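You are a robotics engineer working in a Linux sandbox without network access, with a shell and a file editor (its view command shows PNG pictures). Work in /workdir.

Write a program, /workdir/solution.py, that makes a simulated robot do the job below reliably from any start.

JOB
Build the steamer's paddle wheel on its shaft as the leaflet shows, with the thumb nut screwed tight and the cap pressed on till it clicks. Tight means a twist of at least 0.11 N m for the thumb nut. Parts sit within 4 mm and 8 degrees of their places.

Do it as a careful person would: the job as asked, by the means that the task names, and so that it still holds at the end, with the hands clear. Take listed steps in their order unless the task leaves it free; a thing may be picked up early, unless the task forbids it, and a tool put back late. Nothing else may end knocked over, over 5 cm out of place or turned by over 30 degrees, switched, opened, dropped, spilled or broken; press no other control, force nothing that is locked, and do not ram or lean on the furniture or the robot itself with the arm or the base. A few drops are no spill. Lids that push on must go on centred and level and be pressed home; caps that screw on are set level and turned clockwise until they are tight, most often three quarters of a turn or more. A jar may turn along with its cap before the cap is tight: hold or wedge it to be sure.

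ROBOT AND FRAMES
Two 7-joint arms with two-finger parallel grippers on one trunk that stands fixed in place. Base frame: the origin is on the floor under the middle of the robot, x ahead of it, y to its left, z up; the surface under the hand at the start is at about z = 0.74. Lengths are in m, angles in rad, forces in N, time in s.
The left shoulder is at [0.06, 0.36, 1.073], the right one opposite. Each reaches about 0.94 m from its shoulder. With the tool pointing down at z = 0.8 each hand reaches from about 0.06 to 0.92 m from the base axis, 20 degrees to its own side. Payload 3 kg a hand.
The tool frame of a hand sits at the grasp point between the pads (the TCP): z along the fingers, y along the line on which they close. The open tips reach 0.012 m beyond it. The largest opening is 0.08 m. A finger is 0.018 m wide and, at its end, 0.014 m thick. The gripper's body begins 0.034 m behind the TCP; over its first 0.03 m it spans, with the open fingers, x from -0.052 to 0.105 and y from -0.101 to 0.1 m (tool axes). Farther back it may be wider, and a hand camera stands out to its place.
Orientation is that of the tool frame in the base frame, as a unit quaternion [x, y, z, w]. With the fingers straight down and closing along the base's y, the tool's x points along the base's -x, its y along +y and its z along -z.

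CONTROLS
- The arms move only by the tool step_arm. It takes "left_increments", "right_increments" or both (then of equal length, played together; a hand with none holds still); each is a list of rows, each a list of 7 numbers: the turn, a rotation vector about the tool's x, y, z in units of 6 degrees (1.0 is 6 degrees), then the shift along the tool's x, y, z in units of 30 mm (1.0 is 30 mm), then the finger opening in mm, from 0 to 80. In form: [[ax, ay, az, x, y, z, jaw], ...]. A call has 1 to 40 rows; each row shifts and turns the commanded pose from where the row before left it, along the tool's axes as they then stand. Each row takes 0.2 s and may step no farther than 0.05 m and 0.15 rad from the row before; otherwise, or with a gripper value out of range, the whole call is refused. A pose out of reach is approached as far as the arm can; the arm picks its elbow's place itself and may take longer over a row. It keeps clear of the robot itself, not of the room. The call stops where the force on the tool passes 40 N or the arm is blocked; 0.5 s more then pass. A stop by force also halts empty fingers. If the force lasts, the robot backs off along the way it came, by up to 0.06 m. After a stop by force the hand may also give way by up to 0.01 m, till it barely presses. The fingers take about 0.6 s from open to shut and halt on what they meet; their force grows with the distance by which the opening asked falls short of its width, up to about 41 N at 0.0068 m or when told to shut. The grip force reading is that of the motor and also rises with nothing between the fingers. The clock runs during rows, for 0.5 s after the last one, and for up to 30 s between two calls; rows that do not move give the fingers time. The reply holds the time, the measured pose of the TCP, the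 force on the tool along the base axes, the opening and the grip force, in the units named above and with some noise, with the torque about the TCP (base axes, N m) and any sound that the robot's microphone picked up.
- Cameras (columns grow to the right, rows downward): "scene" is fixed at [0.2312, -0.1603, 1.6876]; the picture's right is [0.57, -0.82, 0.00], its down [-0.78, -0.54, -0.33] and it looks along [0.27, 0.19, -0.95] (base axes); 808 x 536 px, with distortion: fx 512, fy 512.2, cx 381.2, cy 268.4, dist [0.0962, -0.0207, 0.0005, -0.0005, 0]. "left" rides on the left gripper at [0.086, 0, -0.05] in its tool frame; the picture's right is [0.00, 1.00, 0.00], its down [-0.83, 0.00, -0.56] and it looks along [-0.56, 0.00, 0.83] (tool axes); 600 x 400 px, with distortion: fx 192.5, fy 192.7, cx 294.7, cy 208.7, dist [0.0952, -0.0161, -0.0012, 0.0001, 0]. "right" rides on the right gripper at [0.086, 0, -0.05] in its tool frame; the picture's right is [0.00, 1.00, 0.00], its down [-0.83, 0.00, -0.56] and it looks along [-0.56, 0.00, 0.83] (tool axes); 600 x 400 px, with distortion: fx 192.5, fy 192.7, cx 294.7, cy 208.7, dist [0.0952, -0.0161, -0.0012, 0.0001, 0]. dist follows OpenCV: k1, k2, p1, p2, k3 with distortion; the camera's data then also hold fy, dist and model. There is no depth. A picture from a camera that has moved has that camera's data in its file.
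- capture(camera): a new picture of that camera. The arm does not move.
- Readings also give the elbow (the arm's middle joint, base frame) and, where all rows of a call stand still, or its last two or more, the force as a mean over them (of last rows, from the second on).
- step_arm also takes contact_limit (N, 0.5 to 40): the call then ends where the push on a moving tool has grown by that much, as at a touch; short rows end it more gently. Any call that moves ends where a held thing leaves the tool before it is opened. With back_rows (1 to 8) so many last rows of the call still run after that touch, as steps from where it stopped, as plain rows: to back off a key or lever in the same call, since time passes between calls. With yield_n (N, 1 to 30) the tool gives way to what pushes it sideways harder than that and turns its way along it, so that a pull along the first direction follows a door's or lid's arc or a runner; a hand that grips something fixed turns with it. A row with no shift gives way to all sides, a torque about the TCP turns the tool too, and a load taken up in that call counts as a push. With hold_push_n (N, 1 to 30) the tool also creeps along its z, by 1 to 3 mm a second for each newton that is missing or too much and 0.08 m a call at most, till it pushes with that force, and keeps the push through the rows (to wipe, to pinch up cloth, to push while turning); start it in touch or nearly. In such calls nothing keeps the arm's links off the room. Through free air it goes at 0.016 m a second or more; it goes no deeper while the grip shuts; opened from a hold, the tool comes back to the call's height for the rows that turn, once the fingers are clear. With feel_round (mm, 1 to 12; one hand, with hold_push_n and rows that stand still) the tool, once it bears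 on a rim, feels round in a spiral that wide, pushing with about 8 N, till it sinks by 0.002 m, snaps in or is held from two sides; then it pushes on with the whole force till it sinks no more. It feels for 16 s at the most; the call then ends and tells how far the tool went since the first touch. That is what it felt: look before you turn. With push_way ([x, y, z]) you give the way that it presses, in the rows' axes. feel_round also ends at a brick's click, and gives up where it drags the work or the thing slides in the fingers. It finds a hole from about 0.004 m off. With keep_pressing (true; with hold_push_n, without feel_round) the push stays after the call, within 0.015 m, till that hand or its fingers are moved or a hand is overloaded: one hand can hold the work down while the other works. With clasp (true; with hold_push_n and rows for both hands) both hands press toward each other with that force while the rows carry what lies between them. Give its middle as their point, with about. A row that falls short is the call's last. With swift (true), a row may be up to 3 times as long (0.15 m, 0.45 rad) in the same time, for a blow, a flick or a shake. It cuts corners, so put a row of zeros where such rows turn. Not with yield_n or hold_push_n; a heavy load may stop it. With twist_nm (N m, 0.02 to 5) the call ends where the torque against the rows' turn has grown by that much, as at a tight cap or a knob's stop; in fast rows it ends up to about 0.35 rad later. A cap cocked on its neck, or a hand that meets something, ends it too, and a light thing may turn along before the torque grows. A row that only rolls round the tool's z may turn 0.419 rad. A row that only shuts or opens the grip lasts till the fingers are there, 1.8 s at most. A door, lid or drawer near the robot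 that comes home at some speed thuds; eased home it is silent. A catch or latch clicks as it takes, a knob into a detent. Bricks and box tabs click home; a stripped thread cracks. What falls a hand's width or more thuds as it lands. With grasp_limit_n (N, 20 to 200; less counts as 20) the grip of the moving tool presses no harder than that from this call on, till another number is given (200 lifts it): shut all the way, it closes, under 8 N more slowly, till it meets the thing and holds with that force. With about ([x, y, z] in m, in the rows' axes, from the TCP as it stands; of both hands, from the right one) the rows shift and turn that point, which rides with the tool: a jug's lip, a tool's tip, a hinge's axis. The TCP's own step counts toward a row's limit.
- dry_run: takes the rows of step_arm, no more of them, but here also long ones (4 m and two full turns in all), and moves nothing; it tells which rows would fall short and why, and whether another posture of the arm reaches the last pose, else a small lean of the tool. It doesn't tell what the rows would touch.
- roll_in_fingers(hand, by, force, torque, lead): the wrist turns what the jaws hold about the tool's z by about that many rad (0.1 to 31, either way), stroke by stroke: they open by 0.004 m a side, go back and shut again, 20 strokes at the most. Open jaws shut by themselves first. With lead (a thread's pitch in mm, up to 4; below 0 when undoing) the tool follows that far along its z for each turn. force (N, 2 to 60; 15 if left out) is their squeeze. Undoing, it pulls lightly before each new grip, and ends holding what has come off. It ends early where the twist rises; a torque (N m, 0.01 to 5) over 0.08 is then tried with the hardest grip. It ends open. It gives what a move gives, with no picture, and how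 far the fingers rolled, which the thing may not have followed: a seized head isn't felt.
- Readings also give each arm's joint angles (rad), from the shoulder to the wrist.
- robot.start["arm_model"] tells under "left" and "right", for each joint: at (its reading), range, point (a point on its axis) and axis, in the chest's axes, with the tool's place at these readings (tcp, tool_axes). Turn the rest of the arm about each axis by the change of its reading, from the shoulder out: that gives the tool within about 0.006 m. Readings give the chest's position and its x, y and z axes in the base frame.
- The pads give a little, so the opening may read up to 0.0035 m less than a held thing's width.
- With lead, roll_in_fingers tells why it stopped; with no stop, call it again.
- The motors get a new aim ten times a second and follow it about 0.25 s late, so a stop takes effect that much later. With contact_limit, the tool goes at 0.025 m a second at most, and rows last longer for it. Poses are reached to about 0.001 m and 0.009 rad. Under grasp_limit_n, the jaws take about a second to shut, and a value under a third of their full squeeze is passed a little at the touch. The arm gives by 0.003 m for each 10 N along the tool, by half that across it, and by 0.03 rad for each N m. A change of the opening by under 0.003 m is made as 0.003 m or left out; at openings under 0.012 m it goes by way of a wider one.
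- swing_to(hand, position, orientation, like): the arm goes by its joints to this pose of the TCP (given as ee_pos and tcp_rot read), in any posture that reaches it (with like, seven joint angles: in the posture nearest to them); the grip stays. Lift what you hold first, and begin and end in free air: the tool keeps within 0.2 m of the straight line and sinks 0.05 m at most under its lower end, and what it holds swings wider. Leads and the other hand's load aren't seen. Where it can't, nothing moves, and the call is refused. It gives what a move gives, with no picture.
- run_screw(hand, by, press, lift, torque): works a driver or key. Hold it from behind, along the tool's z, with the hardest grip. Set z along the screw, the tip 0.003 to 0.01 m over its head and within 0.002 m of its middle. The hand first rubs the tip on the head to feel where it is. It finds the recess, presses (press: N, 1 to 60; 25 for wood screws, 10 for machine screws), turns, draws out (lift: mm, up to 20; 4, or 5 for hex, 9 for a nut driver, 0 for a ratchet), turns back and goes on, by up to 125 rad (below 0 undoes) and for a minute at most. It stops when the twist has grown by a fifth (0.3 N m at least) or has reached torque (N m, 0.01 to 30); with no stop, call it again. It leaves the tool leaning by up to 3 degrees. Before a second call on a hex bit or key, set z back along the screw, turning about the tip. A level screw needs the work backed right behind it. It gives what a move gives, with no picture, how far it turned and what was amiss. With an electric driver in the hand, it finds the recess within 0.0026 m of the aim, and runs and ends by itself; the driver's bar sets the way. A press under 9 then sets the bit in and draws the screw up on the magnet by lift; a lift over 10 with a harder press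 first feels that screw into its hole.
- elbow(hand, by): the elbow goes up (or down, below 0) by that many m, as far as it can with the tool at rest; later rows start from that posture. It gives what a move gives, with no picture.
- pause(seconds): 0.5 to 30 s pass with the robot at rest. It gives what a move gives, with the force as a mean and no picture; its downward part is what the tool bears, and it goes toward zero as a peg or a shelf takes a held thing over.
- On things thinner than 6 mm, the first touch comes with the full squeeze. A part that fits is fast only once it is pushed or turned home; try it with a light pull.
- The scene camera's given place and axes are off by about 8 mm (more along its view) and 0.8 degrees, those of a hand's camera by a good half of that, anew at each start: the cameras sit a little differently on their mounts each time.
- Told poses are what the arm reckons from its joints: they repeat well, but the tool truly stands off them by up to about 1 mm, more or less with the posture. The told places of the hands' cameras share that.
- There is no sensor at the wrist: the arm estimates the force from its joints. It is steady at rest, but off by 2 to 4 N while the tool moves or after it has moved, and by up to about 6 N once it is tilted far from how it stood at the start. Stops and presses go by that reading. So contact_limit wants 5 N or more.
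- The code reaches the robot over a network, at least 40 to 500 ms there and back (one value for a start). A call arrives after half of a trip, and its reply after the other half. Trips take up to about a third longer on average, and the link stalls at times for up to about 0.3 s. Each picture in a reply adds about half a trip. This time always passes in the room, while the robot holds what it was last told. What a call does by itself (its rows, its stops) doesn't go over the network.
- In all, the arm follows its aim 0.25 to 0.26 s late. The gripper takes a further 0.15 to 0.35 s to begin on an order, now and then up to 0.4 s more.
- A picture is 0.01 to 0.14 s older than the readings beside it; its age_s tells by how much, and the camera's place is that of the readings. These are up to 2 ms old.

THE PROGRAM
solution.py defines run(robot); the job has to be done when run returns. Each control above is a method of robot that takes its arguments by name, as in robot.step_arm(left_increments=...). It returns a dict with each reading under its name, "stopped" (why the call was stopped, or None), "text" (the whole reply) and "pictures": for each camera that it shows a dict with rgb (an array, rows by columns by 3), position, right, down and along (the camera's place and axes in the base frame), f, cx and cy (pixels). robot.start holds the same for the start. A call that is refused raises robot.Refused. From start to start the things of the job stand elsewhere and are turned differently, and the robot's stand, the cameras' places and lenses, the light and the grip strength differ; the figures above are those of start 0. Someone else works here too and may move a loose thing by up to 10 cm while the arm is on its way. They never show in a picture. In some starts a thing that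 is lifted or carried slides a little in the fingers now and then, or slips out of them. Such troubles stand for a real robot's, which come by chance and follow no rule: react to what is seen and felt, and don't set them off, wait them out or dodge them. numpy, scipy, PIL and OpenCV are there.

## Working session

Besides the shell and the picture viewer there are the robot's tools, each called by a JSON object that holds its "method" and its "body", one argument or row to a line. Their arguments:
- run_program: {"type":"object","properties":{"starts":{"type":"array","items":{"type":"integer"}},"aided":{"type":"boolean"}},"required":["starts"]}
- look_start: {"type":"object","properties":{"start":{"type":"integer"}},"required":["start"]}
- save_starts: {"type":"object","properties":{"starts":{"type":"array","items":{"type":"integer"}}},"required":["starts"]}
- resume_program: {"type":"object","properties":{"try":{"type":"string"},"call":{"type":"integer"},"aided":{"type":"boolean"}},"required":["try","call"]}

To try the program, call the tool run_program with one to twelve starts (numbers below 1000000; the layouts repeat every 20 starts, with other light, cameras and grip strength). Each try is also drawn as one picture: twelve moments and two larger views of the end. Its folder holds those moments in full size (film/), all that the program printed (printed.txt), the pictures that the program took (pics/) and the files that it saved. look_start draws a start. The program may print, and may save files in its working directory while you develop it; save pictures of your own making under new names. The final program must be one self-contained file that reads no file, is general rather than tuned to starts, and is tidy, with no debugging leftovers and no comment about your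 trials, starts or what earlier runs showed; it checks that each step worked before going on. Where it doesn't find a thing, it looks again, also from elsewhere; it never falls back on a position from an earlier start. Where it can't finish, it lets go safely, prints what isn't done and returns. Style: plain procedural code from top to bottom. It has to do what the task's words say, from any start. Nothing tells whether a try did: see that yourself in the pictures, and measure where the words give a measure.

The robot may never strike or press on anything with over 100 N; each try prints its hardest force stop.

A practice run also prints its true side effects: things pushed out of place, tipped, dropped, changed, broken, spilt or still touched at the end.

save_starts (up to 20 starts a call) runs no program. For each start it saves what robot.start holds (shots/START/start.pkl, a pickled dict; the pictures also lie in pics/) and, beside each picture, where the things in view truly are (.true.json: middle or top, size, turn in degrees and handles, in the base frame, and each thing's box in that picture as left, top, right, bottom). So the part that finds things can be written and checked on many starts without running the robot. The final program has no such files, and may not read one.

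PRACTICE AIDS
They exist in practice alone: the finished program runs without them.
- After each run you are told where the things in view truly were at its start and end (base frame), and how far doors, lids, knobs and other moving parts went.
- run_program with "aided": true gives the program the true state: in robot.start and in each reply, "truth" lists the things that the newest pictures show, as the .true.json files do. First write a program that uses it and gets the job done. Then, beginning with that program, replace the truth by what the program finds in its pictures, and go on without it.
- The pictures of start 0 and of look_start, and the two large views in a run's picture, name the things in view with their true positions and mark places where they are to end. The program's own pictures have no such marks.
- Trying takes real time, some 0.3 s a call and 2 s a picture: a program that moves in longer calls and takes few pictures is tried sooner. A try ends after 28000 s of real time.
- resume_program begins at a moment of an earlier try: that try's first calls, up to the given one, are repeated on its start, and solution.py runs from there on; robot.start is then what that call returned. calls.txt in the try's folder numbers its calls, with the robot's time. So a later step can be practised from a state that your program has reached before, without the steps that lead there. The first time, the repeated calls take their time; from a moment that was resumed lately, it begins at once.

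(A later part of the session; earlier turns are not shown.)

```bash
cd /workdir/runs; echo == 746; awk '/DROP paddle -0.03/{f=1} f' 041_start746/log.txt | cut -c1-230 | head -60; echo == 741; awk '/DROP pulley/{f=1} f' 041_start741/log.txt | grep -v "step_arm" | cut -c1-230 | head -40
```

```text
== 746
#125 DROP paddle -0.03
#128 t262 step_arm r {'contact_limit': 12} p[ 673.3   52.2 1000.7] F[-0.8  0.4  1. ] Tz0.02 gap0.0 gf28 
Setback: the paddle has left the fingers.
== saved sb128 at call 128 t262
#131 t268 step_arm r {'contact_limit': 12} p[ 683.8 -152.5  954.3] F[-0.8 -1.6  1.9] Tz0.09 gap80.0 gf0 
  TRUTH #132 paddle at [ 689. -245.  786.] off [70.8 -4.7 -1. ] tilt 20
#134 t273 step_arm r {'contact_limit': 12} p[682.3 -81.8 945.9] F[ 0.2 -2.2  1.1] Tz0.11 gap80.0 gf0 
#137 t278 step_arm r {'contact_limit': 12} p[ 647.7 -140.   952.5] F[-0.8 -0.5  0.2] Tz-0.05 gap80.0 gf0 
#140 t284 step_arm r {'contact_limit': 12} p[ 370.1 -479.8 1050. ] F[-0.1 -0.4 -0.5] Tz0.09 gap80.0 gf0 
#142 t290 step_arm l {'contact_limit': 12} p[705.9 187.2 953.8] F[-0.8 -0.4  1.4] Tz-0.06 gap79.6 gf0 
#145 t294 step_arm l {'contact_limit': 12} p[688.3 122.  944.8] F[-0.6  0.2  0.6] Tz0.00 gap79.6 gf0 
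#148 t299 step_arm l {'contact_limit': 12} p[669.8 182.  952.2] F[-0.8  0.1  0.7] Tz0.01 gap79.6 gf0 
  lost ['paddle']
#151 t336 step_arm l {'contact_limit': 12} p[ 369.9  425.9 1050.7] F[-0.8 -0.8 -0.2] Tz-0.01 gap79.6 gf0 
#153 t342 step_arm r {'contact_limit': 12} p[ 685.6 -253.6  892.2] F[-0.3  1.4 -0.6] Tz0.02 gap80.0 gf0 
#157 t351 step_arm r {'contact_limit': 12} p[ 697.8 -245.   892.5] F[-1.6  0.3  0.7] Tz0.08 gap80.0 gf0 
#161 t359 step_arm r {'contact_limit': 12} p[ 686.  -236.3  891.9] F[0.9 1.8 2.3] Tz0.20 gap80.0 gf0 
  hunted paddle [ 688.7 -244.5  786.7] [ 688.8 -244.9  787.6] 160.5 [62.6 88.9] truth off [ 0.2 -0.1 -1.6] tilt 20
  grasp paddle right 0.2 False 5 [ 618.2 -240.3  815.1   13.5  -14.5   85.5]
#165 t377 step_arm r {'contact_limit': 12} p[ 618.7 -240.9  865.8] F[ 0.5 -0.5 -0.7] Tz0.07 gap17.5 gf0 
#167 t380 step_arm r {'contact_limit': 8} p[ 618.5 -240.1  834.1] F[-0.9 -1.3  1.3] Tz0.13 gap17.5 gf0 
#168 t381 step_arm r {'contact_limit': 8} p[ 618.8 -239.3  816.7] F[-0.4  0.5  1. ] Tz0.08 gap17.5 gf0 
#174 t390 step_arm r {'contact_limit': 12} p[ 673.6   51.9 1001.6] F[-0.9 -2.4  1. ] Tz-0.01 gap4.6 gf35 
#176 t398 step_arm r {'contact_limit': 8} p[673.8  52.4 876.2] F[-1.4 -1.9  3.2] Tz0.02 gap4.6 gf35 
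#178 t400 step_arm r {'contact_limit': 8} p[673.9  52.8 860.9] F[-0.6 -0.2  2.5] Tz0.08 gap4.6 gf35 
#180 t402 step_arm r {'contact_limit': 8} p[673.3  53.  850.1] F[-0.1 -1.1  2.4] Tz0.08 gap4.6 gf35 
#181 t404 step_arm r {'contact_limit': 7} p[673.3  52.8 841.4] F[-0.4 -0.6  1.8] Tz0.11 gap4.6 gf35 
  lowered paddle 26.9 of 26.8 nudge 0.0 0
  on wheel [-0.   0.2 -0.1  0.2  0.2  0.1] 97.0
== saved 5 at call 184 t407
  grasp paddle right 0.2 False 5 [ 622.8 -168.5  815.1   13.5  -14.5   85.5]
#187 t417 step_arm r {'contact_limit': 12} p[ 622.9 -168.2  864.9] F[0.1 0.1 0.6] Tz0.04 gap17.7 gf0 
#189 t420 step_arm r {'contact_limit': 8} p[ 622.7 -168.4  834.5] F[-1.7 -2.1  1.4] Tz0.12 gap17.7 gf0 
#190 t422 step_arm r {'contact_limit': 8} p[ 623.2 -167.6  816. ] F[-1.9 -1.6  0.1] Tz0.04 gap17.7 gf0 
#195 t429 swing_to r {} p[ 624.3 -131.7  993. ] F[-2.3  0.2  1.1] Tz0.00 gap0.0 gf27 stopped (right hand): the held thing left the tool; the commanded pose is n heard: thud
#196 t439 step_arm r {'contact_limit': 12} p[ 590.5   81.3 1001.2] F[-0.1 -2.8  1.5] Tz0.20 gap0.0 gf27 
Setback: the paddle has left the fingers.
== saved sb196 at call 196 t439
#199 t444 step_arm r {'contact_limit': 12} p[ 683.1 -151.4  953.7] F[-2.1 -0.8  0. ] Tz-0.07 gap80.0 gf0 
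  TRUTH #200 paddle at [635. -73. 766.] off [-47.7  99.4 -21. ] tilt 90
#202 t448 step_arm r {'contact_limit': 12} p[605.8 -68.7 944.2] F[-0.3 -3.3  2. ] Tz0.08 gap80.0 gf0 
#205 t452 step_arm r {'contact_limit': 12} p[ 636.2 -169.3  952.3] F[ 0.3 -2.3  0.9] Tz0.00 gap80.0 gf0 
#208 t457 step_arm r {'contact_limit': 12} p[ 370.1 -479.9 1049.5] F[ 0.7 -1.3  0.1] Tz0.03 gap80.0 gf0 
#210 t461 step_arm l {'contact_limit': 12} p[706.2 187.3 953.9] F[-1.9  0.4  0.9] Tz-0.11 gap79.6 gf0 
#213 t465 step_arm l {'contact_limit': 12} p[612.3 108.3 945.1] F[-0.2 -0.6  1.1] Tz-0.07 gap79.6 gf0 
#216 t470 step_arm l {'contact_limit': 12} p[659.  212.6 952.4] F[-0.4 -0.7  0.7] Tz-0.15 gap79.6 gf0 
  lost ['paddle', 'paddle']
#219 t504 step_arm l {'contact_limit': 12} p[ 369.9  425.8 1049.9] F[-0.5 -0.2  2.6] Tz0.05 gap79.6 gf0 
#221 t512 step_arm r {'contact_limit': 12} p[633.5 -81.9 872.5] F[-0.9 -1.1 -0.8] Tz0.02 gap80.0 gf0 
#225 t521 step_arm r {'contact_limit': 12} p[643.8 -73.2 872.5] F[-0.3 -1.1  1.8] Tz0.04 gap80.0 gf0 
#229 t530 step_arm r {'contact_limit': 12} p[631.7 -65.2 872.7] F[ 0.5 -1.6  0.4] Tz0.16 gap80.0 gf0 
  hunted paddle [634.8 -73.  767.9] [634.9 -72.9 766.9] 89.9 [117.1  91. ] truth off [ 0.1 -0.1 -0.9] tilt 90
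#233 t566 step_arm r {'contact_limit': 12} p[ 685.6 -252.4  892.6] F[ 1.1 -1.5  1.4] Tz0.15 gap80.0 gf0 
#237 t574 step_arm r {'contact_limit': 12} p[ 696.8 -244.5  891.3] F[-0.8  0.4  1.9] Tz0.18 gap80.0 gf0 
#241 t582 step_arm r {'contact_limit': 12} p[ 686.5 -236.5  892.6] F[ 0.5 -1.8  1.2] Tz0.21 gap80.0 gf0 
  hunted paddle [ 688.6 -244.4  787.1] [ 688.8 -245.   787.2] 160.5 [69.1 86.6] truth off [ 0.2  0.  -1.2] tilt 20
  grasp paddle right 0.3 False 5 [ 558.3 -236.4  815.1   13.5  -14.5   85.5]
#245 t600 step_arm r {'contact_limit': 12} p[ 558.5 -236.3  865.3] F[-1.8 -2.3  0.3] Tz0.08 gap16.5 gf0 
#247 t603 step_arm r {'contact_limit': 8} p[ 558.5 -236.1  834.3] F[ 0.  -1.9  0.6] Tz-0.02 gap16.5 gf0 
#248 t605 step_arm r {'contact_limit': 8} p[ 558.7 -235.   816.2] F[-0.3 -0.5  1.3] Tz0.06 gap16.5 gf0 
== 741
#299 DROP pulley 0.83
Setback: the pulley has left the fingers.
== saved sb301 at call 301 t526
  TRUTH #307 pulley at [607. 145. 867.] off [607. 145. 861.] tilt 89
  lost ['pulley']
  hunted pulley [751.9  41.1 759. ] [784.5  73.8 791.3] 84.8 [32.3 34.7] truth off [-177.5   71.2   75.7] tilt 89
  hunted pulley [747.4 128.1 759. ] [781.5 100.6 786.9] 90.6 [47.3 44.7] truth off [-174.5   44.4   80.1] tilt 89
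  hunted pulley [745.9 161.1 759. ] [781.7 192.3 771.3] 89.5 [27.9 43.3] truth off [-174.7  -47.3   95.7] tilt 89
  hunted pulley [793.5  74.  794.3] [822.6  85.4 790. ] 96.3 [54.  55.5] truth off [-215.6   59.6   77. ] tilt 89
  hunted pulley [819.4  -5.9 784.9] [835.4   6.3 792.2] 74.6 [73.2 39.3] truth off [-228.4  138.7   74.8] tilt 89
  hunted pulley [796.1 198.3 783.1] [822.  174.4 808.4] 80.7 [44.5 38.1] truth off [-215.   -29.4   58.6] tilt 89
  hunted pulley [800.5 405.1 791.9] [802.5 378.1 802.8] 107.5 [28.1 38. ] truth off [-195.5 -233.1   64.2] tilt 89
  hunted pulley [418.7 117.2 801.1] [428.8  87.  769.9] 102.8 [13.2 56.4] truth off [178.2  58.   97.1] tilt 89
  hunted pulley [802.9 325.2 795.1] [773.  329.2 794.3] 76.7 [53.4 55.3] truth off [-166.  -184.2   72.7] tilt 89
  hunted pulley [770.2 233.9 785.8] [796.6 264.9 820.1] 98.3 [47.7 38.3] truth off [-189.6 -119.9   46.9] tilt 89
Stopped: there is no room to take the pulley.
Not fitted: pulley, collar, nut, cap.
== saved end at call 446 t1090
```

```bash
cd /workdir/runs && echo == 742; grep -n -m1 "stops so far" 041_start742/log.txt; n=$(grep -n -m1 "stops so far" 041_start742/log.txt | cut -d: -f1); sed -n "$((n-14)),$((n+6))p" 041_start742/log.txt | cut -c1-250; grep -B12 -A3 "not where it was put" 041_start742/log.txt | cut -c1-220
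```

```text
== 742
290:#490 t1155 step_arm r {} p[ 407.9 -189.4  775.9] F[1.1 1.  5.3] Tz0.27 gap0.0 gf28 stopped in row 1 (right hand): the force on the tool passed its limit at 40 stops so far: 1, the hardest at 40 N
#466 t1092 step_arm r {'contact_limit': 12} p[ 394.  -171.1  838. ] F[ 1.1  0.5 -0.4] Tz0.11 gap80.0 gf0 
  hunted cap [ 399.3 -188.3  759. ] [ 400.  -188.7  759.5] 90.6 [87.2 93. ] truth off [-1.   0.7 -2.5] tilt 90
  move wheel right [21.5 21.5  0. ] 0.0
#470 t1117 step_arm r {'contact_limit': 12} p[457.  -29.7 937.8] F[ 1.2  0.2 -0.2] Tz0.16 gap40.0 gf0 
#472 t1123 step_arm r {'contact_limit': 8} p[456.7 -29.8 892.6] F[ 0.8  0.4 -0.8] Tz0.30 gap40.0 gf0 
#474 t1126 step_arm r {'contact_limit': 18} p[456.4 -28.9 907.5] F[  1.5   0.3 -11.9] Tz0.16 gap25.4 gf40 
#475 t1128 step_arm r {'contact_limit': 18} p[467.1 -18.6 907.2] F[  0.3  -0.7 -11.4] Tz0.05 gap25.4 gf40 
#476 t1129 step_arm r {'contact_limit': 18} p[477.8  -7.5 907.4] F[  0.4  -1.2 -11. ] Tz0.18 gap25.5 gf40 
#477 t1131 step_arm r {'contact_limit': 15} p[478.6  -7.9 893.5] F[ 1.6  0.8 -8.2] Tz0.17 gap25.5 gf40 
  grasp cap right 32.8 True 16 [ 405.5 -189.3  772.8   15.1   -0.8  173. ]
#483 t1147 step_arm r {'contact_limit': 12} p[ 413.9 -190.3  821.7] F[ 1.1  0.2 -0.4] Tz0.15 gap28.5 gf0 
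#485 t1149 step_arm r {'contact_limit': 8} p[ 409.  -189.8  790.3] F[ 1.3 -0.1 -0.3] Tz0.19 gap28.5 gf0 
#486 t1151 step_arm r {'contact_limit': 8} p[ 405.6 -189.3  772.6] F[0.9 0.8 0.3] Tz0.11 gap28.5 gf0 
#487 t1152 step_arm r {'contact_limit': 5} p[ 405.3 -189.5  770.7] F[0.9 0.9 0.7] Tz0.18 gap28.5 gf0 stopped in row 5 (right hand): the force on the tool changed by as much as 
#490 t1155 step_arm r {} p[ 407.9 -189.4  775.9] F[1.1 1.  5.3] Tz0.27 gap0.0 gf28 stopped in row 1 (right hand): the force on the tool passed its limit at 40 stops so far: 1, the hardest at 40 N
Setback: the cap is not in the fingers.
== saved sb490 at call 490 t1155
#491 t1156 step_arm r {} p[ 406.7 -189.2  776.1] F[ 1.7 -0.3  2.3] Tz0.14 gap14.0 gf0  stops so far: 1, the hardest at 40 N
#492 t1158 step_arm r {} p[ 405.9 -189.7  943.1] F[ 0.6 -0.1 -1.8] Tz0.08 gap14.0 gf0  stops so far: 1, the hardest at 40 N
#493 t1162 swing_to r {} p[ 491.2 -207.1  954.2] F[ 2.2  0.1 -0.5] Tz0.09 gap14.0 gf0  stops so far: 1, the hardest at 40 N
#494 t1164 step_arm r {'contact_limit': 12} p[ 491.8 -207.4  953.8] F[1.9 0.1 0. ] Tz0.10 gap79.8 gf0  stops so far: 1, the hardest at 40 N
  TRUTH #340 rim at [453. -46. 784.] off [  5.7  33.1 -21.1] tilt 0
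  TRUTH #340 rim at [453. -46. 850.] off [  5.7  33.1 -21.1] tilt 0
  TRUTH #340 sleeve at [453. -46. 817.] off [  5.7  33.1 -21.1] tilt 0
  TRUTH #340 paddle at [474.  -2. 811.] off [  5.   34.3 -21.1] tilt 0
  TRUTH #340 paddle at [437.  -1. 811.] off [  4.6  32.4 -21.1] tilt 0
  TRUTH #340 paddle at [469. -91. 811.] off [-21.1   9.8 -21.1] tilt 1
  TRUTH #340 paddle at [498. -29. 811.] off [ 29.    7.3 -21.1] tilt 0
  TRUTH #340 paddle at [410. -25. 811.] off [-22.4   8.4 -21.1] tilt 0
  TRUTH #340 paddle at [408. -62. 811.] off [  3.5  -4.6 -21.1] tilt 0
  TRUTH #340 paddle at [433. -89. 811.] off [ 31.4   5.  -21.1] tilt 1
  TRUTH #340 pulley at [453. -46. 865.] off [  5.7  33.1 -21.1] tilt 0
  TRUTH #340 collar at [453. -46. 876.] off [  5.7  33.1 -21.1] tilt 0
Setback: the stand is not where it was put.
== saved sb340 at call 340 t628
#342 t635 step_arm l {'contact_limit': 12} p[ 370.7  367.4 1049.9] F[ 2.5 -2.2  0.1] Tz-0.04 gap21.2 gf0 
#344 t640 step_arm r {'contact_limit': 12} p[ 492.2 -206.5  953.7] F[ 2.7 -0.6  0. ] Tz-0.02 gap80.0 gf0 
```

```bash
cd /workdir/runs && awk '/^#3(2[5-9]|3|4)/{f=1} f' 041_start746/log.txt | cut -c1-210 | head -32; echo; grep -B26 "TRUTH #340" 041_start742/log.txt | head -28 | cut -c1-240
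```

```text
#33 t84 step_arm l {'contact_limit': 8} p[602.2 251.5 769.6] F[-1.8  0.5  0.9] Tz0.02 gap37.2 gf0 
#39 t94 step_arm l {'contact_limit': 12} p[638.2  83.5 955.4] F[-1.8  1.4  1.8] Tz0.04 gap24.9 gf35 
#41 t96 step_arm l {'contact_limit': 8} p[637.2  84.2 940.2] F[-0.3  0.5  1.2] Tz0.06 gap24.9 gf35 
#43 t99 step_arm l {'contact_limit': 8} p[637.5  83.8 931.3] F[-0.7  2.2  1.2] Tz0.07 gap24.9 gf35 
#44 t108 step_arm l {'contact_limit': 7} p[638.2  83.8 873.9] F[0.3 1.4 0.9] Tz-0.04 gap24.9 gf35 
  lowered rim 104.2 of 105.0 nudge 0.0 0
  on wheel [ 0.1 -0.5 -0.5  0.5  0.5  1. ] 85.1
== saved 1 at call 47 t110
  grasp sleeve left 0.2 False 22 [773.4  99.1 798.    0.    0.  -60. ]
#50 t121 step_arm l {'contact_limit': 12} p[773.5  98.9 848.9] F[-0.6  0.5  1.7] Tz0.06 gap33.8 gf0 
#52 t124 step_arm l {'contact_limit': 8} p[773.6  99.3 818. ] F[-0.5  0.9  0.8] Tz0.03 gap33.8 gf0 
#53 t125 step_arm l {'contact_limit': 8} p[773.7 100.  799. ] F[-1.2  1.6  2.2] Tz0.06 gap33.8 gf0 
#59 t134 step_arm l {'contact_limit': 12} p[638.1  85.2 985.7] F[-0.6  0.4  0.3] Tz-0.07 gap21.3 gf35 
#61 t137 step_arm l {'contact_limit': 8} p[637.5  83.9 970.3] F[-0.9 -0.9  1.1] Tz0.02 gap21.3 gf35 
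#63 t139 step_arm l {'contact_limit': 8} p[637.6  84.3 960.4] F[-1.6  0.7  0.7] Tz0.00 gap21.3 gf35 
#64 t148 step_arm l {'contact_limit': 7} p[638.1  84.6 876.8] F[-1.3  0.1  0.9] Tz0.11 gap21.3 gf36 
  lowered sleeve 77.6 of 76.0 nudge 0.0 0
  on wheel [ 0.4 -0.3 -2.1  0.9  0.   0.1] 90.2
== saved 2 at call 67 t151
  grasp paddle right 0.2 False 5 [ 737.9 -248.1  815.1   13.5  -14.5   85.5]
#70 t157 step_arm l {'contact_limit': 12} p[ 370.7  426.2 1050.1] F[-0.6  0.9  0.1] Tz-0.02 gap34.4 gf0 
#72 t165 step_arm r {'contact_limit': 12} p[ 737.6 -247.9  865.6] F[-1.1 -1.9  0.4] Tz0.23 gap17.5 gf0 
#74 t167 step_arm r {'contact_limit': 8} p[ 738.7 -247.3  835.2] F[-0.7 -1.8  0.9] Tz0.06 gap17.5 gf0 
#75 t169 step_arm r {'contact_limit': 8} p[ 737.8 -247.5  815.9] F[-2.8 -1.9  0.1] Tz0.04 gap17.5 gf0 
#81 t179 step_arm r {'contact_limit': 12} p[ 639.6   36.7 1001.7] F[ 1.3 -1.1 -0.1] Tz0.24 gap4.6 gf35 
#83 t186 step_arm r {'contact_limit': 8} p[639.8  36.4 875.6] F[-1.3 -1.2  0.8] Tz0.14 gap4.6 gf35 
#85 t189 step_arm r {'contact_limit': 8} p[640.6  37.  860. ] F[-0.7  0.2  0.6] Tz0.13 gap4.6 gf35 
#87 t191 step_arm r {'contact_limit': 8} p[639.7  37.2 850.1] F[-0.8  0.6 -0.1] Tz0.03 gap4.6 gf35 
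#88 t193 step_arm r {'contact_limit': 7} p[640.6  36.7 841.8] F[ 0.2  0.7 -0.5] Tz0.15 gap4.6 gf35 
  lowered paddle 27.7 of 26.8 nudge 0.0 0
  on wheel [ 0.1  0.  -0.1  0.1 -0.  -0.5] 91.8
== saved 3 at call 91 t196

  slide 1.5 0.0 2
#302 t553 step_arm l {'contact_limit': 8} p[453.9 -44.5 927.2] F[-0.2 -2.4 -0.3] Tz0.13 gap43.1 gf40 
#303 t560 step_arm l {'contact_limit': 7} p[454.7 -44.3 885.1] F[-0.4 -2.5  0.6] Tz0.11 gap43.1 gf40 stopped in row 31 (left hand): the force on the tool changed by as much as 
  lowered pulley 119.4 of 110.5 nudge 0.0 0
#304 t562 step_arm l {'contact_limit': 14} p[454.6 -44.2 876.8] F[-1.4 -2.6  2.2] Tz0.17 gap43.1 gf40 
  lowered pulley 111.1 of 110.5 nudge 0.0 0
  on wheel [ 0.  -2.  -0.6  0.6  0.2 -0.7] 81.1
== saved 12 at call 307 t564
  grasp collar left 0.2 False 22 [ 546.7 -144.2  763.     0.    -0.   135. ]
#310 t576 step_arm l {'contact_limit': 12} p[ 547.  -144.2  812.4] F[2.1 0.1 1.8] Tz0.27 gap34.1 gf0 
#312 t578 step_arm l {'contact_limit': 8} p[ 546.  -144.6  781.7] F[ 0.1 -2.4 -0.5] Tz0.11 gap34.1 gf0 
#313 t580 step_arm l {'contact_limit': 8} p[ 546.8 -143.7  763.5] F[-0.4 -1.   1.4] Tz0.13 gap34.1 gf0 
#319 t589 step_arm l {'contact_limit': 12} p[453.9 -44.2 950. ] F[0.1 0.  0.5] Tz0.13 gap21.0 gf40 
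#321 t593 step_arm l {'contact_limit': 8} p[454.3 -44.4 934.7] F[ 1.1 -1.1  0. ] Tz0.04 gap21.1 gf40 
#323 t596 step_arm l {'contact_limit': 8} p[454.2 -44.5 924.1] F[-0.1 -0.2  1.5] Tz0.17 gap21.1 gf39 
#324 t602 step_arm l {'contact_limit': 7} p[454.6 -44.7 885.5] F[ 1.5 -0.3 -0.2] Tz0.14 gap21.1 gf40 
  lowered collar 122.1 of 122.0 nudge 0.0 0
  on wheel [-0.4 -0.3 -0.6  0.3 -0.3  0. ] 93.2
== saved 13 at call 327 t604
  move wheel left [-11.6 -28.1   0. ] 0.0
#330 t612 step_arm l {'contact_limit': 12} p[454.  -44.3 941.8] F[ 0.1 -0.5  2.4] Tz0.08 gap21.1 gf0 
#332 t618 step_arm l {'contact_limit': 8} p[453.5 -44.6 896.1] F[ 1.9 -2.8  0.9] Tz0.15 gap21.1 gf0 
#334 t621 step_arm l {'contact_limit': 18} p[454.3 -44.4 911.4] F[-0.2 -0.3 -0.2] Tz-0.06 gap7.2 gf40 
#335 t623 step_arm l {'contact_limit': 18} p[450.  -57.2 914.5] F[2.2 4.7 6.1] Tz0.05 gap7.2 gf41 
#336 t624 step_arm l {'contact_limit': 18} p[444.2 -74.9 917.1] F[ 2.1  3.5 16.3] Tz0.10 gap7.2 gf40 
#337 t626 step_arm l {'contact_limit': 15} p[446.  -75.7 917.1] F[ 0.6  1.3 -0.5] Tz0.07 gap7.2 gf40 stopped in row 6 (left hand): the force on the tool changed by as much as w
  TRUTH #340 wheel at [453. -46. 827.] off [  5.7  33.1 -21.6] tilt 0
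  TRUTH #340 rim at [453. -46. 784.] off [  5.7  33.1 -21.1] tilt 0
```

```bash
cd /workdir/runs && for s in 740 742 743 745 748 749; do echo == $s; grep -E "DROP|Setback|Stopped|hunted|grasp .* True|drag|set down|move wheel|meet|caught|felt" 041_start$s/log.txt | cut -c1-150; done
```

```text
== 740
#104 DROP paddle 0.11
Setback: the paddle has left the fingers.
  hunted paddle [ 577.  -125.8  766.4] [ 577.1 -125.7  765.1] 88.8 [116.9  85.1] truth off [-0.1 -0.3 -1.1] tilt 91
  hunted nut [ 579.  -106.5  759. ] [ 599.  -129.2  761.9] 88.7 [47.4 78.9] truth off [-1.  -0.8  0.1] tilt 90
#230 DROP paddle -0.08
Setback: the paddle has left the fingers.
  hunted paddle [ 576.7 -125.8  765.8] [ 577.  -125.3  765.7] 88.7 [116.3  89.9] truth off [ 0.  -0.7 -1.7] tilt 91
  hunted paddle [ 482.3 -168.   787. ] [ 482.1 -168.3  787.9] 160.3 [89.6 90.6] truth off [-0.1 -0.7 -1.9] tilt 20
  grasp paddle left 14.2 True 34 [ 474.7 -167.9  822.2    0.4   -0.   177.3]
  meet 2.3 [-0.9 -9.8  1.7] [-3.3  8.8 -3.3]
  move wheel left [0. 0. 0.] -90.0
  move wheel right [-30.4   0.    0. ] 0.0
  drag [-21.5  21.5] -14.7
  hunted paddle [ 573.3 -123.2  757.4] [ 573.5 -122.9  756.5] 97.2 [80.2 89.2] truth off [-0.5 -0.1 -0.5] tilt 97
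  drag [ 0.  30.4] -28.3
  dragged [0.5, -0.2, 0.3] 0.0
  hunted paddle [ 573.4 -115.5  753.3] [ 573.9 -114.9  752. ] 90.5 [89.1 89.1] truth off [-0.9 -0.1 -1. ] tilt 90
  move wheel right [-17.4  42.1   0. ] 0.0
  grasp paddle left 17.4 True 34 [ 579.4  -91.   765.1   -9.    -8.  -102.9]
  meet 0.8 [-6.1 -6.9 -3.9] [ 2.7  4.7 -8.4]
#567 DROP pulley -0.19
Setback: the pulley has left the fingers.
  hunted pulley [652.5  51.  759. ] [652.5  50.8 755.1] 0.4 [129.5  99.8] truth off [-0.5  1.2 -0.1] tilt 0
  move wheel left [ 70.2 -29.1   0. ] 0.0
  move wheel left [-11.6  28.1   0. ] 0.0
  grasp nut left 30.4 True 26 [ 593.8 -129.3  775.2    0.1  -10.     1.2]
  set down nut -79.8 -47.5 -9.4
  hunted nut [513.  262.5 759. ] [513.5 258.4 758.1] 0.4 [88.3 88.9] truth off [-0.5  0.6 -2.1] tilt 0
#731 DROP nut -0.09
Setback: the nut has left the fingers.
Stopped: time cap.
== 742
  move wheel right [0. 0. 0.] -90.0
  move wheel left [-11.6 -28.1   0. ] 0.0
Setback: the stand is not where it was put.
  move wheel left [-11.6 -28.1   0. ] 0.0
  move wheel left [17.4 42.1  0. ] 0.0
#429 DROP cap 0.62
Setback: the cap has left the fingers.
  hunted cap [ 399.3 -188.3  759. ] [ 400.  -188.7  759.5] 90.6 [87.2 93. ] truth off [-1.   0.7 -2.5] tilt 90
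  move wheel right [21.5 21.5  0. ] 0.0
  grasp cap right 32.8 True 16 [ 405.5 -189.3  772.8   15.1   -0.8  173. ]
Setback: the cap is not in the fingers.
  hunted cap [ 399.3 -182.3  759. ] [ 399.2 -182.8  758.7] 90.7 [112.5 100. ] truth off [-0.2 -0.2 -1.7] tilt 90
  drag [-19.4  46.8] 63.8
  dragged [1.8, -1.0, -0.2] 0.0
  hunted cap [ 399.3 -167.3  759. ] [ 399.7 -165.9  759.1] 110.1 [122.5  95.2] truth off [-0.7 -0.1 -2.1] tilt 113
  move wheel right [10.7 10.7  0. ] 0.0
  grasp cap right 24.8 True 16 [ 406.8 -162.7  771.7  -27.    -5.9 -153.4]
  set down cap -69.9 -47.5 -9.5
  hunted cap [400.8 185.2 759. ] [401.1 184.3 757.9] 0.4 [123.9  96.4] truth off [-0.1 -0.3 -0.9] tilt 0
  move wheel left [-33.3 -16.7   0. ] 0.0
== 743
#192 DROP paddle 0.44
Setback: the paddle has left the fingers.
  hunted paddle [ 524.5 -137.4  752.8] [ 523.8 -137.3  752.6] 90.0 [118.9  94.1] truth off [ 0.2  0.3 -1.6] tilt 90
  move wheel right [0. 0. 0.] -90.0
  move wheel right [ 0.  45.6  0. ] 0.0
  grasp paddle left 14.1 True 34 [ 501.8 -137.4  766.2    0.4    0.     0.1]
  meet 0.6 [-7.3 -5.3 -4.4] [ 1.7  4.9 -8.6]
Setback: the pulley is not where it was.
  hunted pulley [729.6  -9.7 759. ] [728.8  -9.  754.6] 0.4 [ 96. 100.] truth off [0.2 0.  0.4] tilt 0
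#420 DROP pulley -0.23
Setback: the pulley has left the fingers.
  hunted pulley [732.6 -11.2 759. ] [731.6 -11.5 755.1] 0.4 [ 94.6 100. ] truth off [ 0.4  0.5 -0.1] tilt 0
#490 DROP collar -0.04
Setback: the collar has left the fingers.
  hunted collar [753.6 -72.7 759. ] [750.8 -70.8 755.6] 1.1 [145.5  85.9] truth off [ 0.2 -0.2 -1.6] tilt 0
  move wheel right [ 0.  60.8  0. ] 0.0
#573 DROP nut 0.04
Setback: the nut has left the fingers.
  hunted nut [639.6  -6.7 759. ] [637.7  -7.4 758.4] 0.5 [90.3 88. ] truth off [ 0.3  0.4 -2.4] tilt 0
  move wheel right [76.  0.  0.] 0.0
  move wheel right [ -76.6 -105.1    0. ] 0.0
== 745
#63 DROP sleeve 0.79
Setback: the sleeve has left the fingers.
  hunted sleeve [573.3 279.5 759. ] [558.5 278.1 760.9] 90.5 [146.5 100. ] truth off [ 0.5 -0.1 -0.9] tilt 90
  grasp sleeve left 22.2 True 22 [572.2 273.  773.5  27.7  -5.  157.2]
  set down sleeve -69.9 -60.0 -12.5
  hunted sleeve [576.3 435.5 759. ] [576.8 435.2 773.8] 180.0 [121.5  93.2] truth off [ 0.2 -0.2 -0.8] tilt 0
#206 DROP paddle 0.55
Setback: the paddle has left the fingers.
  hunted paddle [557.6  35.7 752.2] [558.1  35.7 750.6] 90.5 [110.2  89.9] truth off [-0.1  0.3  0.4] tilt 90
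  move wheel right [0. 0. 0.] -135.0
  move wheel right [-75.2  75.2   0. ] 0.0
  grasp paddle left 14.4 True 34 [ 564.1   57.1  763.8   -4.5    4.7 -102.2]
  meet 0.6 [-8.4 -4.8 -2.6] [-0.1  4.9 -8.7]
#463 DROP top rim 0.34
Setback: the rim has left the fingers.
  hunted rim [462.3 320.  759. ] [462.3 319.8 758.3] 0.0 [84.2 86.9] truth off [ 0.7  0.2 -0.3] tilt 0
  move wheel left [15.2  0.   0. ] 0.0
  move wheel left [0. 0. 0.] -90.0
  felt 0.0047
#606 DROP collar -0.00
Setback: the collar has left the fingers.
  hunted collar [403.8 210.5 759. ] [404.1 209.9 755.1] 2.0 [152.6  89.1] truth off [-0.1  0.1 -1.1] tilt 0
#722 DROP cap 0.68
Setback: the cap has left the fingers.
Stopped: time cap.
== 748
#82 DROP paddle 0.85
Setback: the paddle has left the fingers.
  hunted paddle [513.   64.1 752. ] [513.4  63.3 751.8] 88.9 [90.1 87.9] truth off [-0.4  0.7 -0.8] tilt 90
  move wheel right [0. 0. 0.] -135.0
#274 DROP paddle -0.23
Setback: the paddle has left the fingers.
  hunted paddle [542.3 -23.9 787.2] [542.4 -23.9 788.1] 0.2 [84.4 92.3] truth off [-0.4 -0.1 -1.1] tilt 0
  hunted paddle [513.1  63.9 751.2] [513.2  63.3 751.9] 89.8 [85.2 86.9] truth off [-0.2  0.7 -0.9] tilt 90
  move wheel right [11.6 28.1  0. ] 0.0
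  grasp paddle left 14.2 True 34 [491.9  57.6 765.3   2.8   0.2  13.2]
  meet 0.6 [-7.6 -5.4 -3.6] [ 1.3  4.2 -9. ]
#424 DROP top rim 0.43
Setback: the rim has left the fingers.
  hunted rim [612.8 302.3 759. ] [612.9 290.8 775.4] 14.3 [68.6 78.6] truth off [ 0.1  0.2 -1.4] tilt 14
  set down rim 0.2 0.2 -13.5
  hunted rim [665.3 441.8 759. ] [664.7 440.2 759. ] 0.2 [66.8 81.7] truth off [ 0.3 -0.2 -1. ] tilt 0
  move wheel left [0. 0. 0.] -90.0
  felt 0.0045
  felt 0.0
Setback: a paddle is out of its slot.
  hunted rim [665.3 443.3 759. ] [664.8 440.2 759.1] 0.3 [67.2 81. ] truth off [ 0.2 -0.2 -1.1] tilt 0
  hunted paddle [618.8 231.  752.6] [618.4 230.7 753.1] 91.0 [72.3 81.3] truth off [ 0.6  0.3 -2.1] tilt 90
  move wheel left [-34.9 -84.2   0. ] 0.0
  grasp paddle left 14.3 True 34 [596.8 233.2 766.8  -7.2   1.2  -2.1]
  meet 0.7 [ 4.6 -0.2 -8.9] [-7.5  5.3 -4. ]
  move wheel left [ 0.  60.8  0. ] 0.0
== 749
#148 DROP paddle -0.19
Setback: the paddle has left the fingers.
  hunted paddle [ 651.7 -194.5  781.1] [ 651.2 -194.9  789. ] 179.9 [77.5 94.2] truth off [-0.2 -0.1 -2. ] tilt 0
  move wheel right [0. 0. 0.] -90.0
#276 DROP paddle 0.15
Setback: the paddle has left the fingers.
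  hunted paddle [ 651.5 -194.9  788.6] [ 651.2 -194.8  789. ] 0.2 [80.9 92. ] truth off [-0.2 -0.2 -2. ] tilt 0
  hunted paddle [583.3 -85.5 752.4] [583.  -85.3 752.4] 90.6 [97.8 91.2] truth off [ 0.   0.3 -1.4] tilt 90
  grasp paddle left 15.2 True 34 [603.5 -93.8 765.6  -0.   -4.8 159.4]
  meet 0.7 [-7.7 -4.  -5.1] [ 2.7  5.3 -8.1]
Setback: the rim is not where it was.
  hunted rim [671.4 195.  759. ] [670.4 193.5 759.1] 0.1 [69.9 87.7] truth off [-0.4 -0.5 -1.1] tilt 0
#473 DROP pulley 0.79
Setback: the pulley has left the fingers.
  hunted pulley [ 444.9 -249.   759. ] [ 424.2 -279.7  788.3] 106.0 [13.2 21.7] truth off [112.8 302.7  64.7] tilt 180
  hunted pulley [ 444.9 -282.   759. ] [ 409.6 -316.2  784.7] 85.6 [26.5 18.2] truth off [127.4 339.2  68.3] tilt 180
  hunted pulley [ 443.4 -175.5  759. ] [ 450.7 -145.3  769.7] 112.1 [15.9 40. ] truth off [ 86.3 168.3  83.3] tilt 180
  hunted pulley [537.   22.8 854.4] [537.   22.6 852.7] 0.9 [ 56.5 100. ] truth off [-0.   0.4  0.3] tilt 180
  grasp pulley left -1.5 True 44 [ 538.6   24.7  868.4  -12.1   -6.1 -126.1]
  set down pulley 9.9 9.9 -13.5
  hunted pulley [710.4 244.5 759. ] [710.1 243.6 755.2] 0.5 [109.8  99.8] truth off [-0.1  0.4 -0.2] tilt 180
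  move wheel left [ 0.  45.6  0. ] 0.0
Stopped: time cap.
```

```bash
cd /workdir/runs && awk '/^#32[0-9] /{f=1} f' 041_start746/log.txt | cut -c1-210 | head -36; echo; for f in 039*/log.txt 041*/log.txt; do awk '/move wheel/{n=0;s=""} /contact_limit.: 8/{b=$0} /contact_limit.: 18/{ match($0,/F\[[^]]*\]/); split(substr($0,RSTART+2,RLENGTH-3),a," "); if(n==0){match(b,/F\[[^]]*\]/); split(substr(b,RSTART+2,RLENGTH-3),c," "); s=c[3]":"} s=s" "a[3]; n++; if(n==3) printf "%s | ", s}' $f; done
```

```text
#324 t761 step_arm r {'contact_limit': 12} p[ 369.8 -480.1 1049.6] F[-0.5 -0.7  0.3] Tz0.11 gap4.6 gf35 
#326 t766 step_arm l {'contact_limit': 12} p[638.2  84.5 941.9] F[-1.1 -1.2  2.3] Tz-0.01 gap21.7 gf0 
  TRUTH #327 paddle held at [ 361. -480. 1023.] off [-0.  -0.2 -0.7] tilt 18
#328 t770 step_arm l {'contact_limit': 8} p[638.6  84.2 896.2] F[-0.4  1.   2.6] Tz0.05 gap21.7 gf0 
#330 t774 step_arm l {'contact_limit': 18} p[638.5  84.4 910.8] F[-1.4  0.5 -8.7] Tz0.03 gap7.4 gf36 
#331 t776 step_arm l {'contact_limit': 18} p[638.2  84.7 910.7] F[-0.3 -0.5 -7.4] Tz-0.05 gap7.4 gf35 
#332 t779 step_arm l {'contact_limit': 18} p[638.7  84.2 910.7] F[-1.4  0.9 -7.5] Tz0.00 gap7.4 gf36 
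#333 t782 step_arm l {'contact_limit': 15} p[638.2  84.1 896. ] F[-1.2  0.7 -6.9] Tz0.03 gap7.4 gf35 
#339 t792 step_arm l {'contact_limit': 12} p[ 369.9  426.5 1049.8] F[-1.1  1.7  1.4] Tz-0.16 gap21.5 gf0 
#341 t794 step_arm r {} p[ 369.6 -479.5  961.9] F[ 0.5 -1.2 -0.5] Tz0.12 gap10.6 gf0  heard: thud, thud
#342 DROP paddle -0.18
#345 t802 step_arm r {'contact_limit': 12} p[606.5  48.  999.3] F[ 0.6 -2.  -0.4] Tz0.02 gap0.0 gf27 
Setback: the paddle has left the fingers.
== saved sb345 at call 345 t802
#348 t808 step_arm r {'contact_limit': 12} p[ 683.8 -152.3  954.2] F[-0.9 -1.7  2. ] Tz-0.10 gap79.4 gf0 
  TRUTH #349 paddle at [ 557. -482.   17.] off [ 557. -482.  -19.] tilt 90
#351 t812 step_arm r {'contact_limit': 12} p[651.7 -90.1 945. ] F[ 0.6 -2.9 -0.6] Tz0.13 gap79.4 gf0 
#354 t817 step_arm r {'contact_limit': 12} p[ 649.7 -153.3  952.5] F[ 0.5 -3.2 -0.1] Tz0.13 gap79.4 gf0 
#357 t822 step_arm r {'contact_limit': 12} p[ 370.2 -480.  1050.1] F[-0.2 -1.  -0.3] Tz0.08 gap79.4 gf0 
#359 t828 step_arm l {'contact_limit': 12} p[705.7 186.8 954.3] F[-0.6 -1.8  1.7] Tz-0.24 gap79.6 gf0 
#362 t832 step_arm l {'contact_limit': 12} p[658.6 130.5 944.9] F[-0.5 -0.1  1.5] Tz0.04 gap79.6 gf0 
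#365 t836 step_arm l {'contact_limit': 12} p[671.3 194.9 952.4] F[0.  0.4 0.7] Tz-0.01 gap79.6 gf0 
  lost ['paddle', 'paddle']
#368 t872 step_arm l {'contact_limit': 12} p[ 369.9  425.4 1050.1] F[-1.   0.3  1.4] Tz-0.05 gap79.6 gf0 
#370 t880 step_arm r {'contact_limit': 12} p[634.3 -81.8 872.3] F[ 0.4 -2.8  0.8] Tz0.09 gap79.4 gf0 
#374 t889 step_arm r {'contact_limit': 12} p[644.9 -72.8 872.2] F[-0.4 -0.5 -0.2] Tz0.19 gap79.4 gf0 
#378 t897 step_arm r {'contact_limit': 12} p[631.9 -64.1 872.1] F[-0.5 -2.1  0.9] Tz0.18 gap79.4 gf0 
  hunted paddle [635.  -72.7 767. ] [634.9 -72.5 766.9] 89.5 [110.8  92.4] truth off [ 0.1 -0.5 -0.9] tilt 90
#382 t927 step_arm r {'contact_limit': 12} p[ 370.3 -480.2 1050.3] F[-0.6 -1.5  0.5] Tz-0.09 gap79.4 gf0 
#384 t931 step_arm l {'contact_limit': 12} p[541.4  78.3 996.1] F[0.2 0.  0.9] Tz0.06 gap79.6 gf0 
#387 t936 step_arm l {'contact_limit': 12} p[553.4  86.5 996. ] F[0.  1.1 2.1] Tz-0.15 gap79.6 gf0 
#390 t941 step_arm l {'contact_limit': 12} p[543.4  95.6 995.9] F[-1.   0.2  0.9] Tz0.03 gap79.6 gf0 
  hunted paddle [544.3  86.5 890.8] [509.6  89.5 924.8] 94.6 [29.5 34.1] truth off [  81.4   -6.5 -113.8] tilt 0
#393 t976 step_arm l {'contact_limit': 12} p[ 369.9  426.1 1050.2] F[0.1 0.6 1.7] Tz-0.02 gap79.6 gf0 
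#395 t982 step_arm r {'contact_limit': 12} p[ 475.4 -230.6  903.3] F[-0.5 -1.5  0.3] Tz0.03 gap79.4 gf0 
#399 t989 step_arm r {'contact_limit': 12} p[ 479.  -217.1  903.9] F[-0.2 -1.8  2.2] Tz0.09 gap79.4 gf0 

2.8: -6.9 -5.9 -6.5 | 2.5: -7.5 -6.1 -8.2 | 1.6: -10.1 -8.8 -8.3 | 1.7: -9.6 -8.1 -8.4 | 0.8: -10.3 -8.2 -8.8 | 3.1: -4.9 -4.6 -4.9 | 2.7: -7.3 -6.2 -5.9 | 3.3: -5. -7. -7.9 | -0.4: -10.4 -8.6 -10.4 | 1.4: -8.6 -7.2 -8.2 | 1.7: -10.6 -7.4 -8.6 | 1.3: -8.2 -8. -9.2 | 0.6: -9.6 -9.1 -8.6 | 0.9: -8.1 -8. -8.8 | 1.9: -10.5 -9.8 -9.5 | -0.1: -8.5 -7.9 -8.3 | 1.1: -6.5 -9.4 -9.1 | -0.9: -10.6 -10.6 -9.5 | -1.5: -12.1 -10.2 -11.7 | 0.: -9. -11.6 -11.3 | 0.1: -9.6 -11.8 -8.5 | -1.5: -10.6 -10.8 -10.5 | -1.: -10.8 -10.7 -11.7 | -0.1: -10.4 -9.9 -9.8 | 1.: -8.8 -11.2 -8.6 | -1.9: -12.3 -10.1 -9.1 | -1.: -11.7 -11.1 -11.1 | 0.3: -9.6 11.7 16.8 | -0.1: -9.8 -10.7 -11.2 | 2.3: -10.9 -11.1 -11.7 | 1.1: -13. -10. -9.8 | -0.8: -10.9 -8.8 -9.9 | 0.8: -8.1 -10. -10.2 | 0.2: -10.8 -10.2 -9.8 | 0.3: -11.3 -10.1 -9.6 | 2.: -9.5 -7.7 -7.1 | 1.4: -7.9 -7.7 -8.6 | -1.: -11.5 -11.4 -10.9 | -0.1: -9.6 -10.8 -8.6 | 2.1: -8.6 -9.2 -9. | 0.7: -9.2 -8.1 -9.1 | -0.3: -8.9 -8.2 -8.5 | 0.2: -9.2 -9. -8.5 | -0.6: -10.5 -10.5 -9.8 | 1.4: -11. -11.1 -10.5 | 0.: -12. -11.2 -10.2 | 1.5: -7.6 -7.4 -7.7 | -0.5: -10.5 -8.9 -10.3 | 0.9: -0.2 6.1 16.3 | 1.1: -6.7 -9.5 -7.6 | 1.9: -9.1 -7.1 -9.6 | -0.8: -11.9 -11.4 -11. | -0.5: -10.8 -9.9 -10.3 | 0.1: -8.8 -8.4 -9. | 1.1: -9.4 -8.2 -10.7 | 0.5: -9.2 -8. -9. | 1.7: -9.5 -10.5 -10.1 | 0.: -9.5 -9.5 -9.8 | 1.7: -9.1 -11. -9.7 | 0.9: -7.9 -9.1 -7.1 | 0.2: -9.1 -8.9 -8.6 | 1.9: -10.3 -10.1 -10. | 1.1: -9.4 -9. -9.7 | 0.9: -8.4 -8.8 -8.9 | 0.3: -8.2 -8.5 -7.6 | -0.8: -8.9 -7. -9.6 | -0.6: -9.1 -8.8 -9.3 | 2.6: -8.7 -7.4 -7.5 | 0.6: -10.7 -9.9 -10.2 | 0.8: -10.5 -9.6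 -11.1 | 0.4: -9.3 -11. -11.2 | 0.5: -12.3 -10.4 -9.7 | 0.6: -11.8 -9.7 -8.6 | -0.3: -9.2 -11.3 -8.5 | -1.: -8.8 -9.3 -8.9 | -0.2: -10.5 -10. -10.9 | 1.: -9.3 -10.7 -9.4 | 1.2: -12.1 -11.1 -10.2 | 
```

```bash
cd /workdir/runs && grep -n -B6 -A8 "contact_limit.: 18.* 11.7\]" 039*/log.txt 041*/log.txt | cut -c1-230 | head -30
```

```text
039_start727/log.txt-260-  on wheel [ 0.1 -0.4 -0.1  0.2  0.1  0.1] 75.1
039_start727/log.txt-261-== saved 11 at call 495 t1072
039_start727/log.txt-262-  move wheel left [ 0. 76.  0.] 0.0
039_start727/log.txt-263-#498 t1086 step_arm l {'contact_limit': 12} p[461.9   4.5 942.5] F[-0.7 -0.5 -1.2] Tz-0.16 gap21.0 gf0 
039_start727/log.txt-264-#500 t1091 step_arm l {'contact_limit': 8} p[461.6   3.7 897.2] F[-0.8  0.7  0.3] Tz-0.11 gap21.0 gf0 
039_start727/log.txt-265-#502 t1094 step_arm l {'contact_limit': 18} p[462.    4.5 905.3] F[-1.   2.9 -9.6] Tz-0.15 gap7.6 gf21 
039_start727/log.txt:266:#503 t1097 step_arm l {'contact_limit': 18} p[463.   39.1 916.5] F[-1.2 -2.7 11.7] Tz-0.02 gap7.6 gf21 
039_start727/log.txt-267-#504 t1099 step_arm l {'contact_limit': 18} p[462.1  80.2 909.5] F[-2.   2.  16.8] Tz-0.13 gap7.1 gf21 
039_start727/log.txt-268-#505 t1101 step_arm l {'contact_limit': 15} p[463.2  80.3 909.9] F[-1.1 -0.4 -5.6] Tz-0.06 gap7.3 gf21 stopped in row 5 (left hand): the force on the tool changed by as much as w
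039_start727/log.txt-269-  TRUTH #508 paddle at [507.  98. 811.] off [ -3.9   8.  -14.4] tilt 0
039_start727/log.txt-270-  TRUTH #508 paddle at [443. 121. 811.] off [-11.9  -7.4 -14.4] tilt 0
039_start727/log.txt-271-  TRUTH #508 paddle at [509.  61. 811.] off [  5.7   6.9 -14.4] tilt 1
039_start727/log.txt-272-  TRUTH #508 paddle at [447.  33. 811.] off [ 10.4  -8.6 -14.4] tilt 0
039_start727/log.txt-273-  TRUTH #508 paddle at [419.  94. 811.] off [ -5.1 -14.3 -14.4] tilt 0
039_start727/log.txt-274-  TRUTH #508 paddle at [420.  58. 811.] off [  3.5 -14.3 -14.4] tilt 0
```

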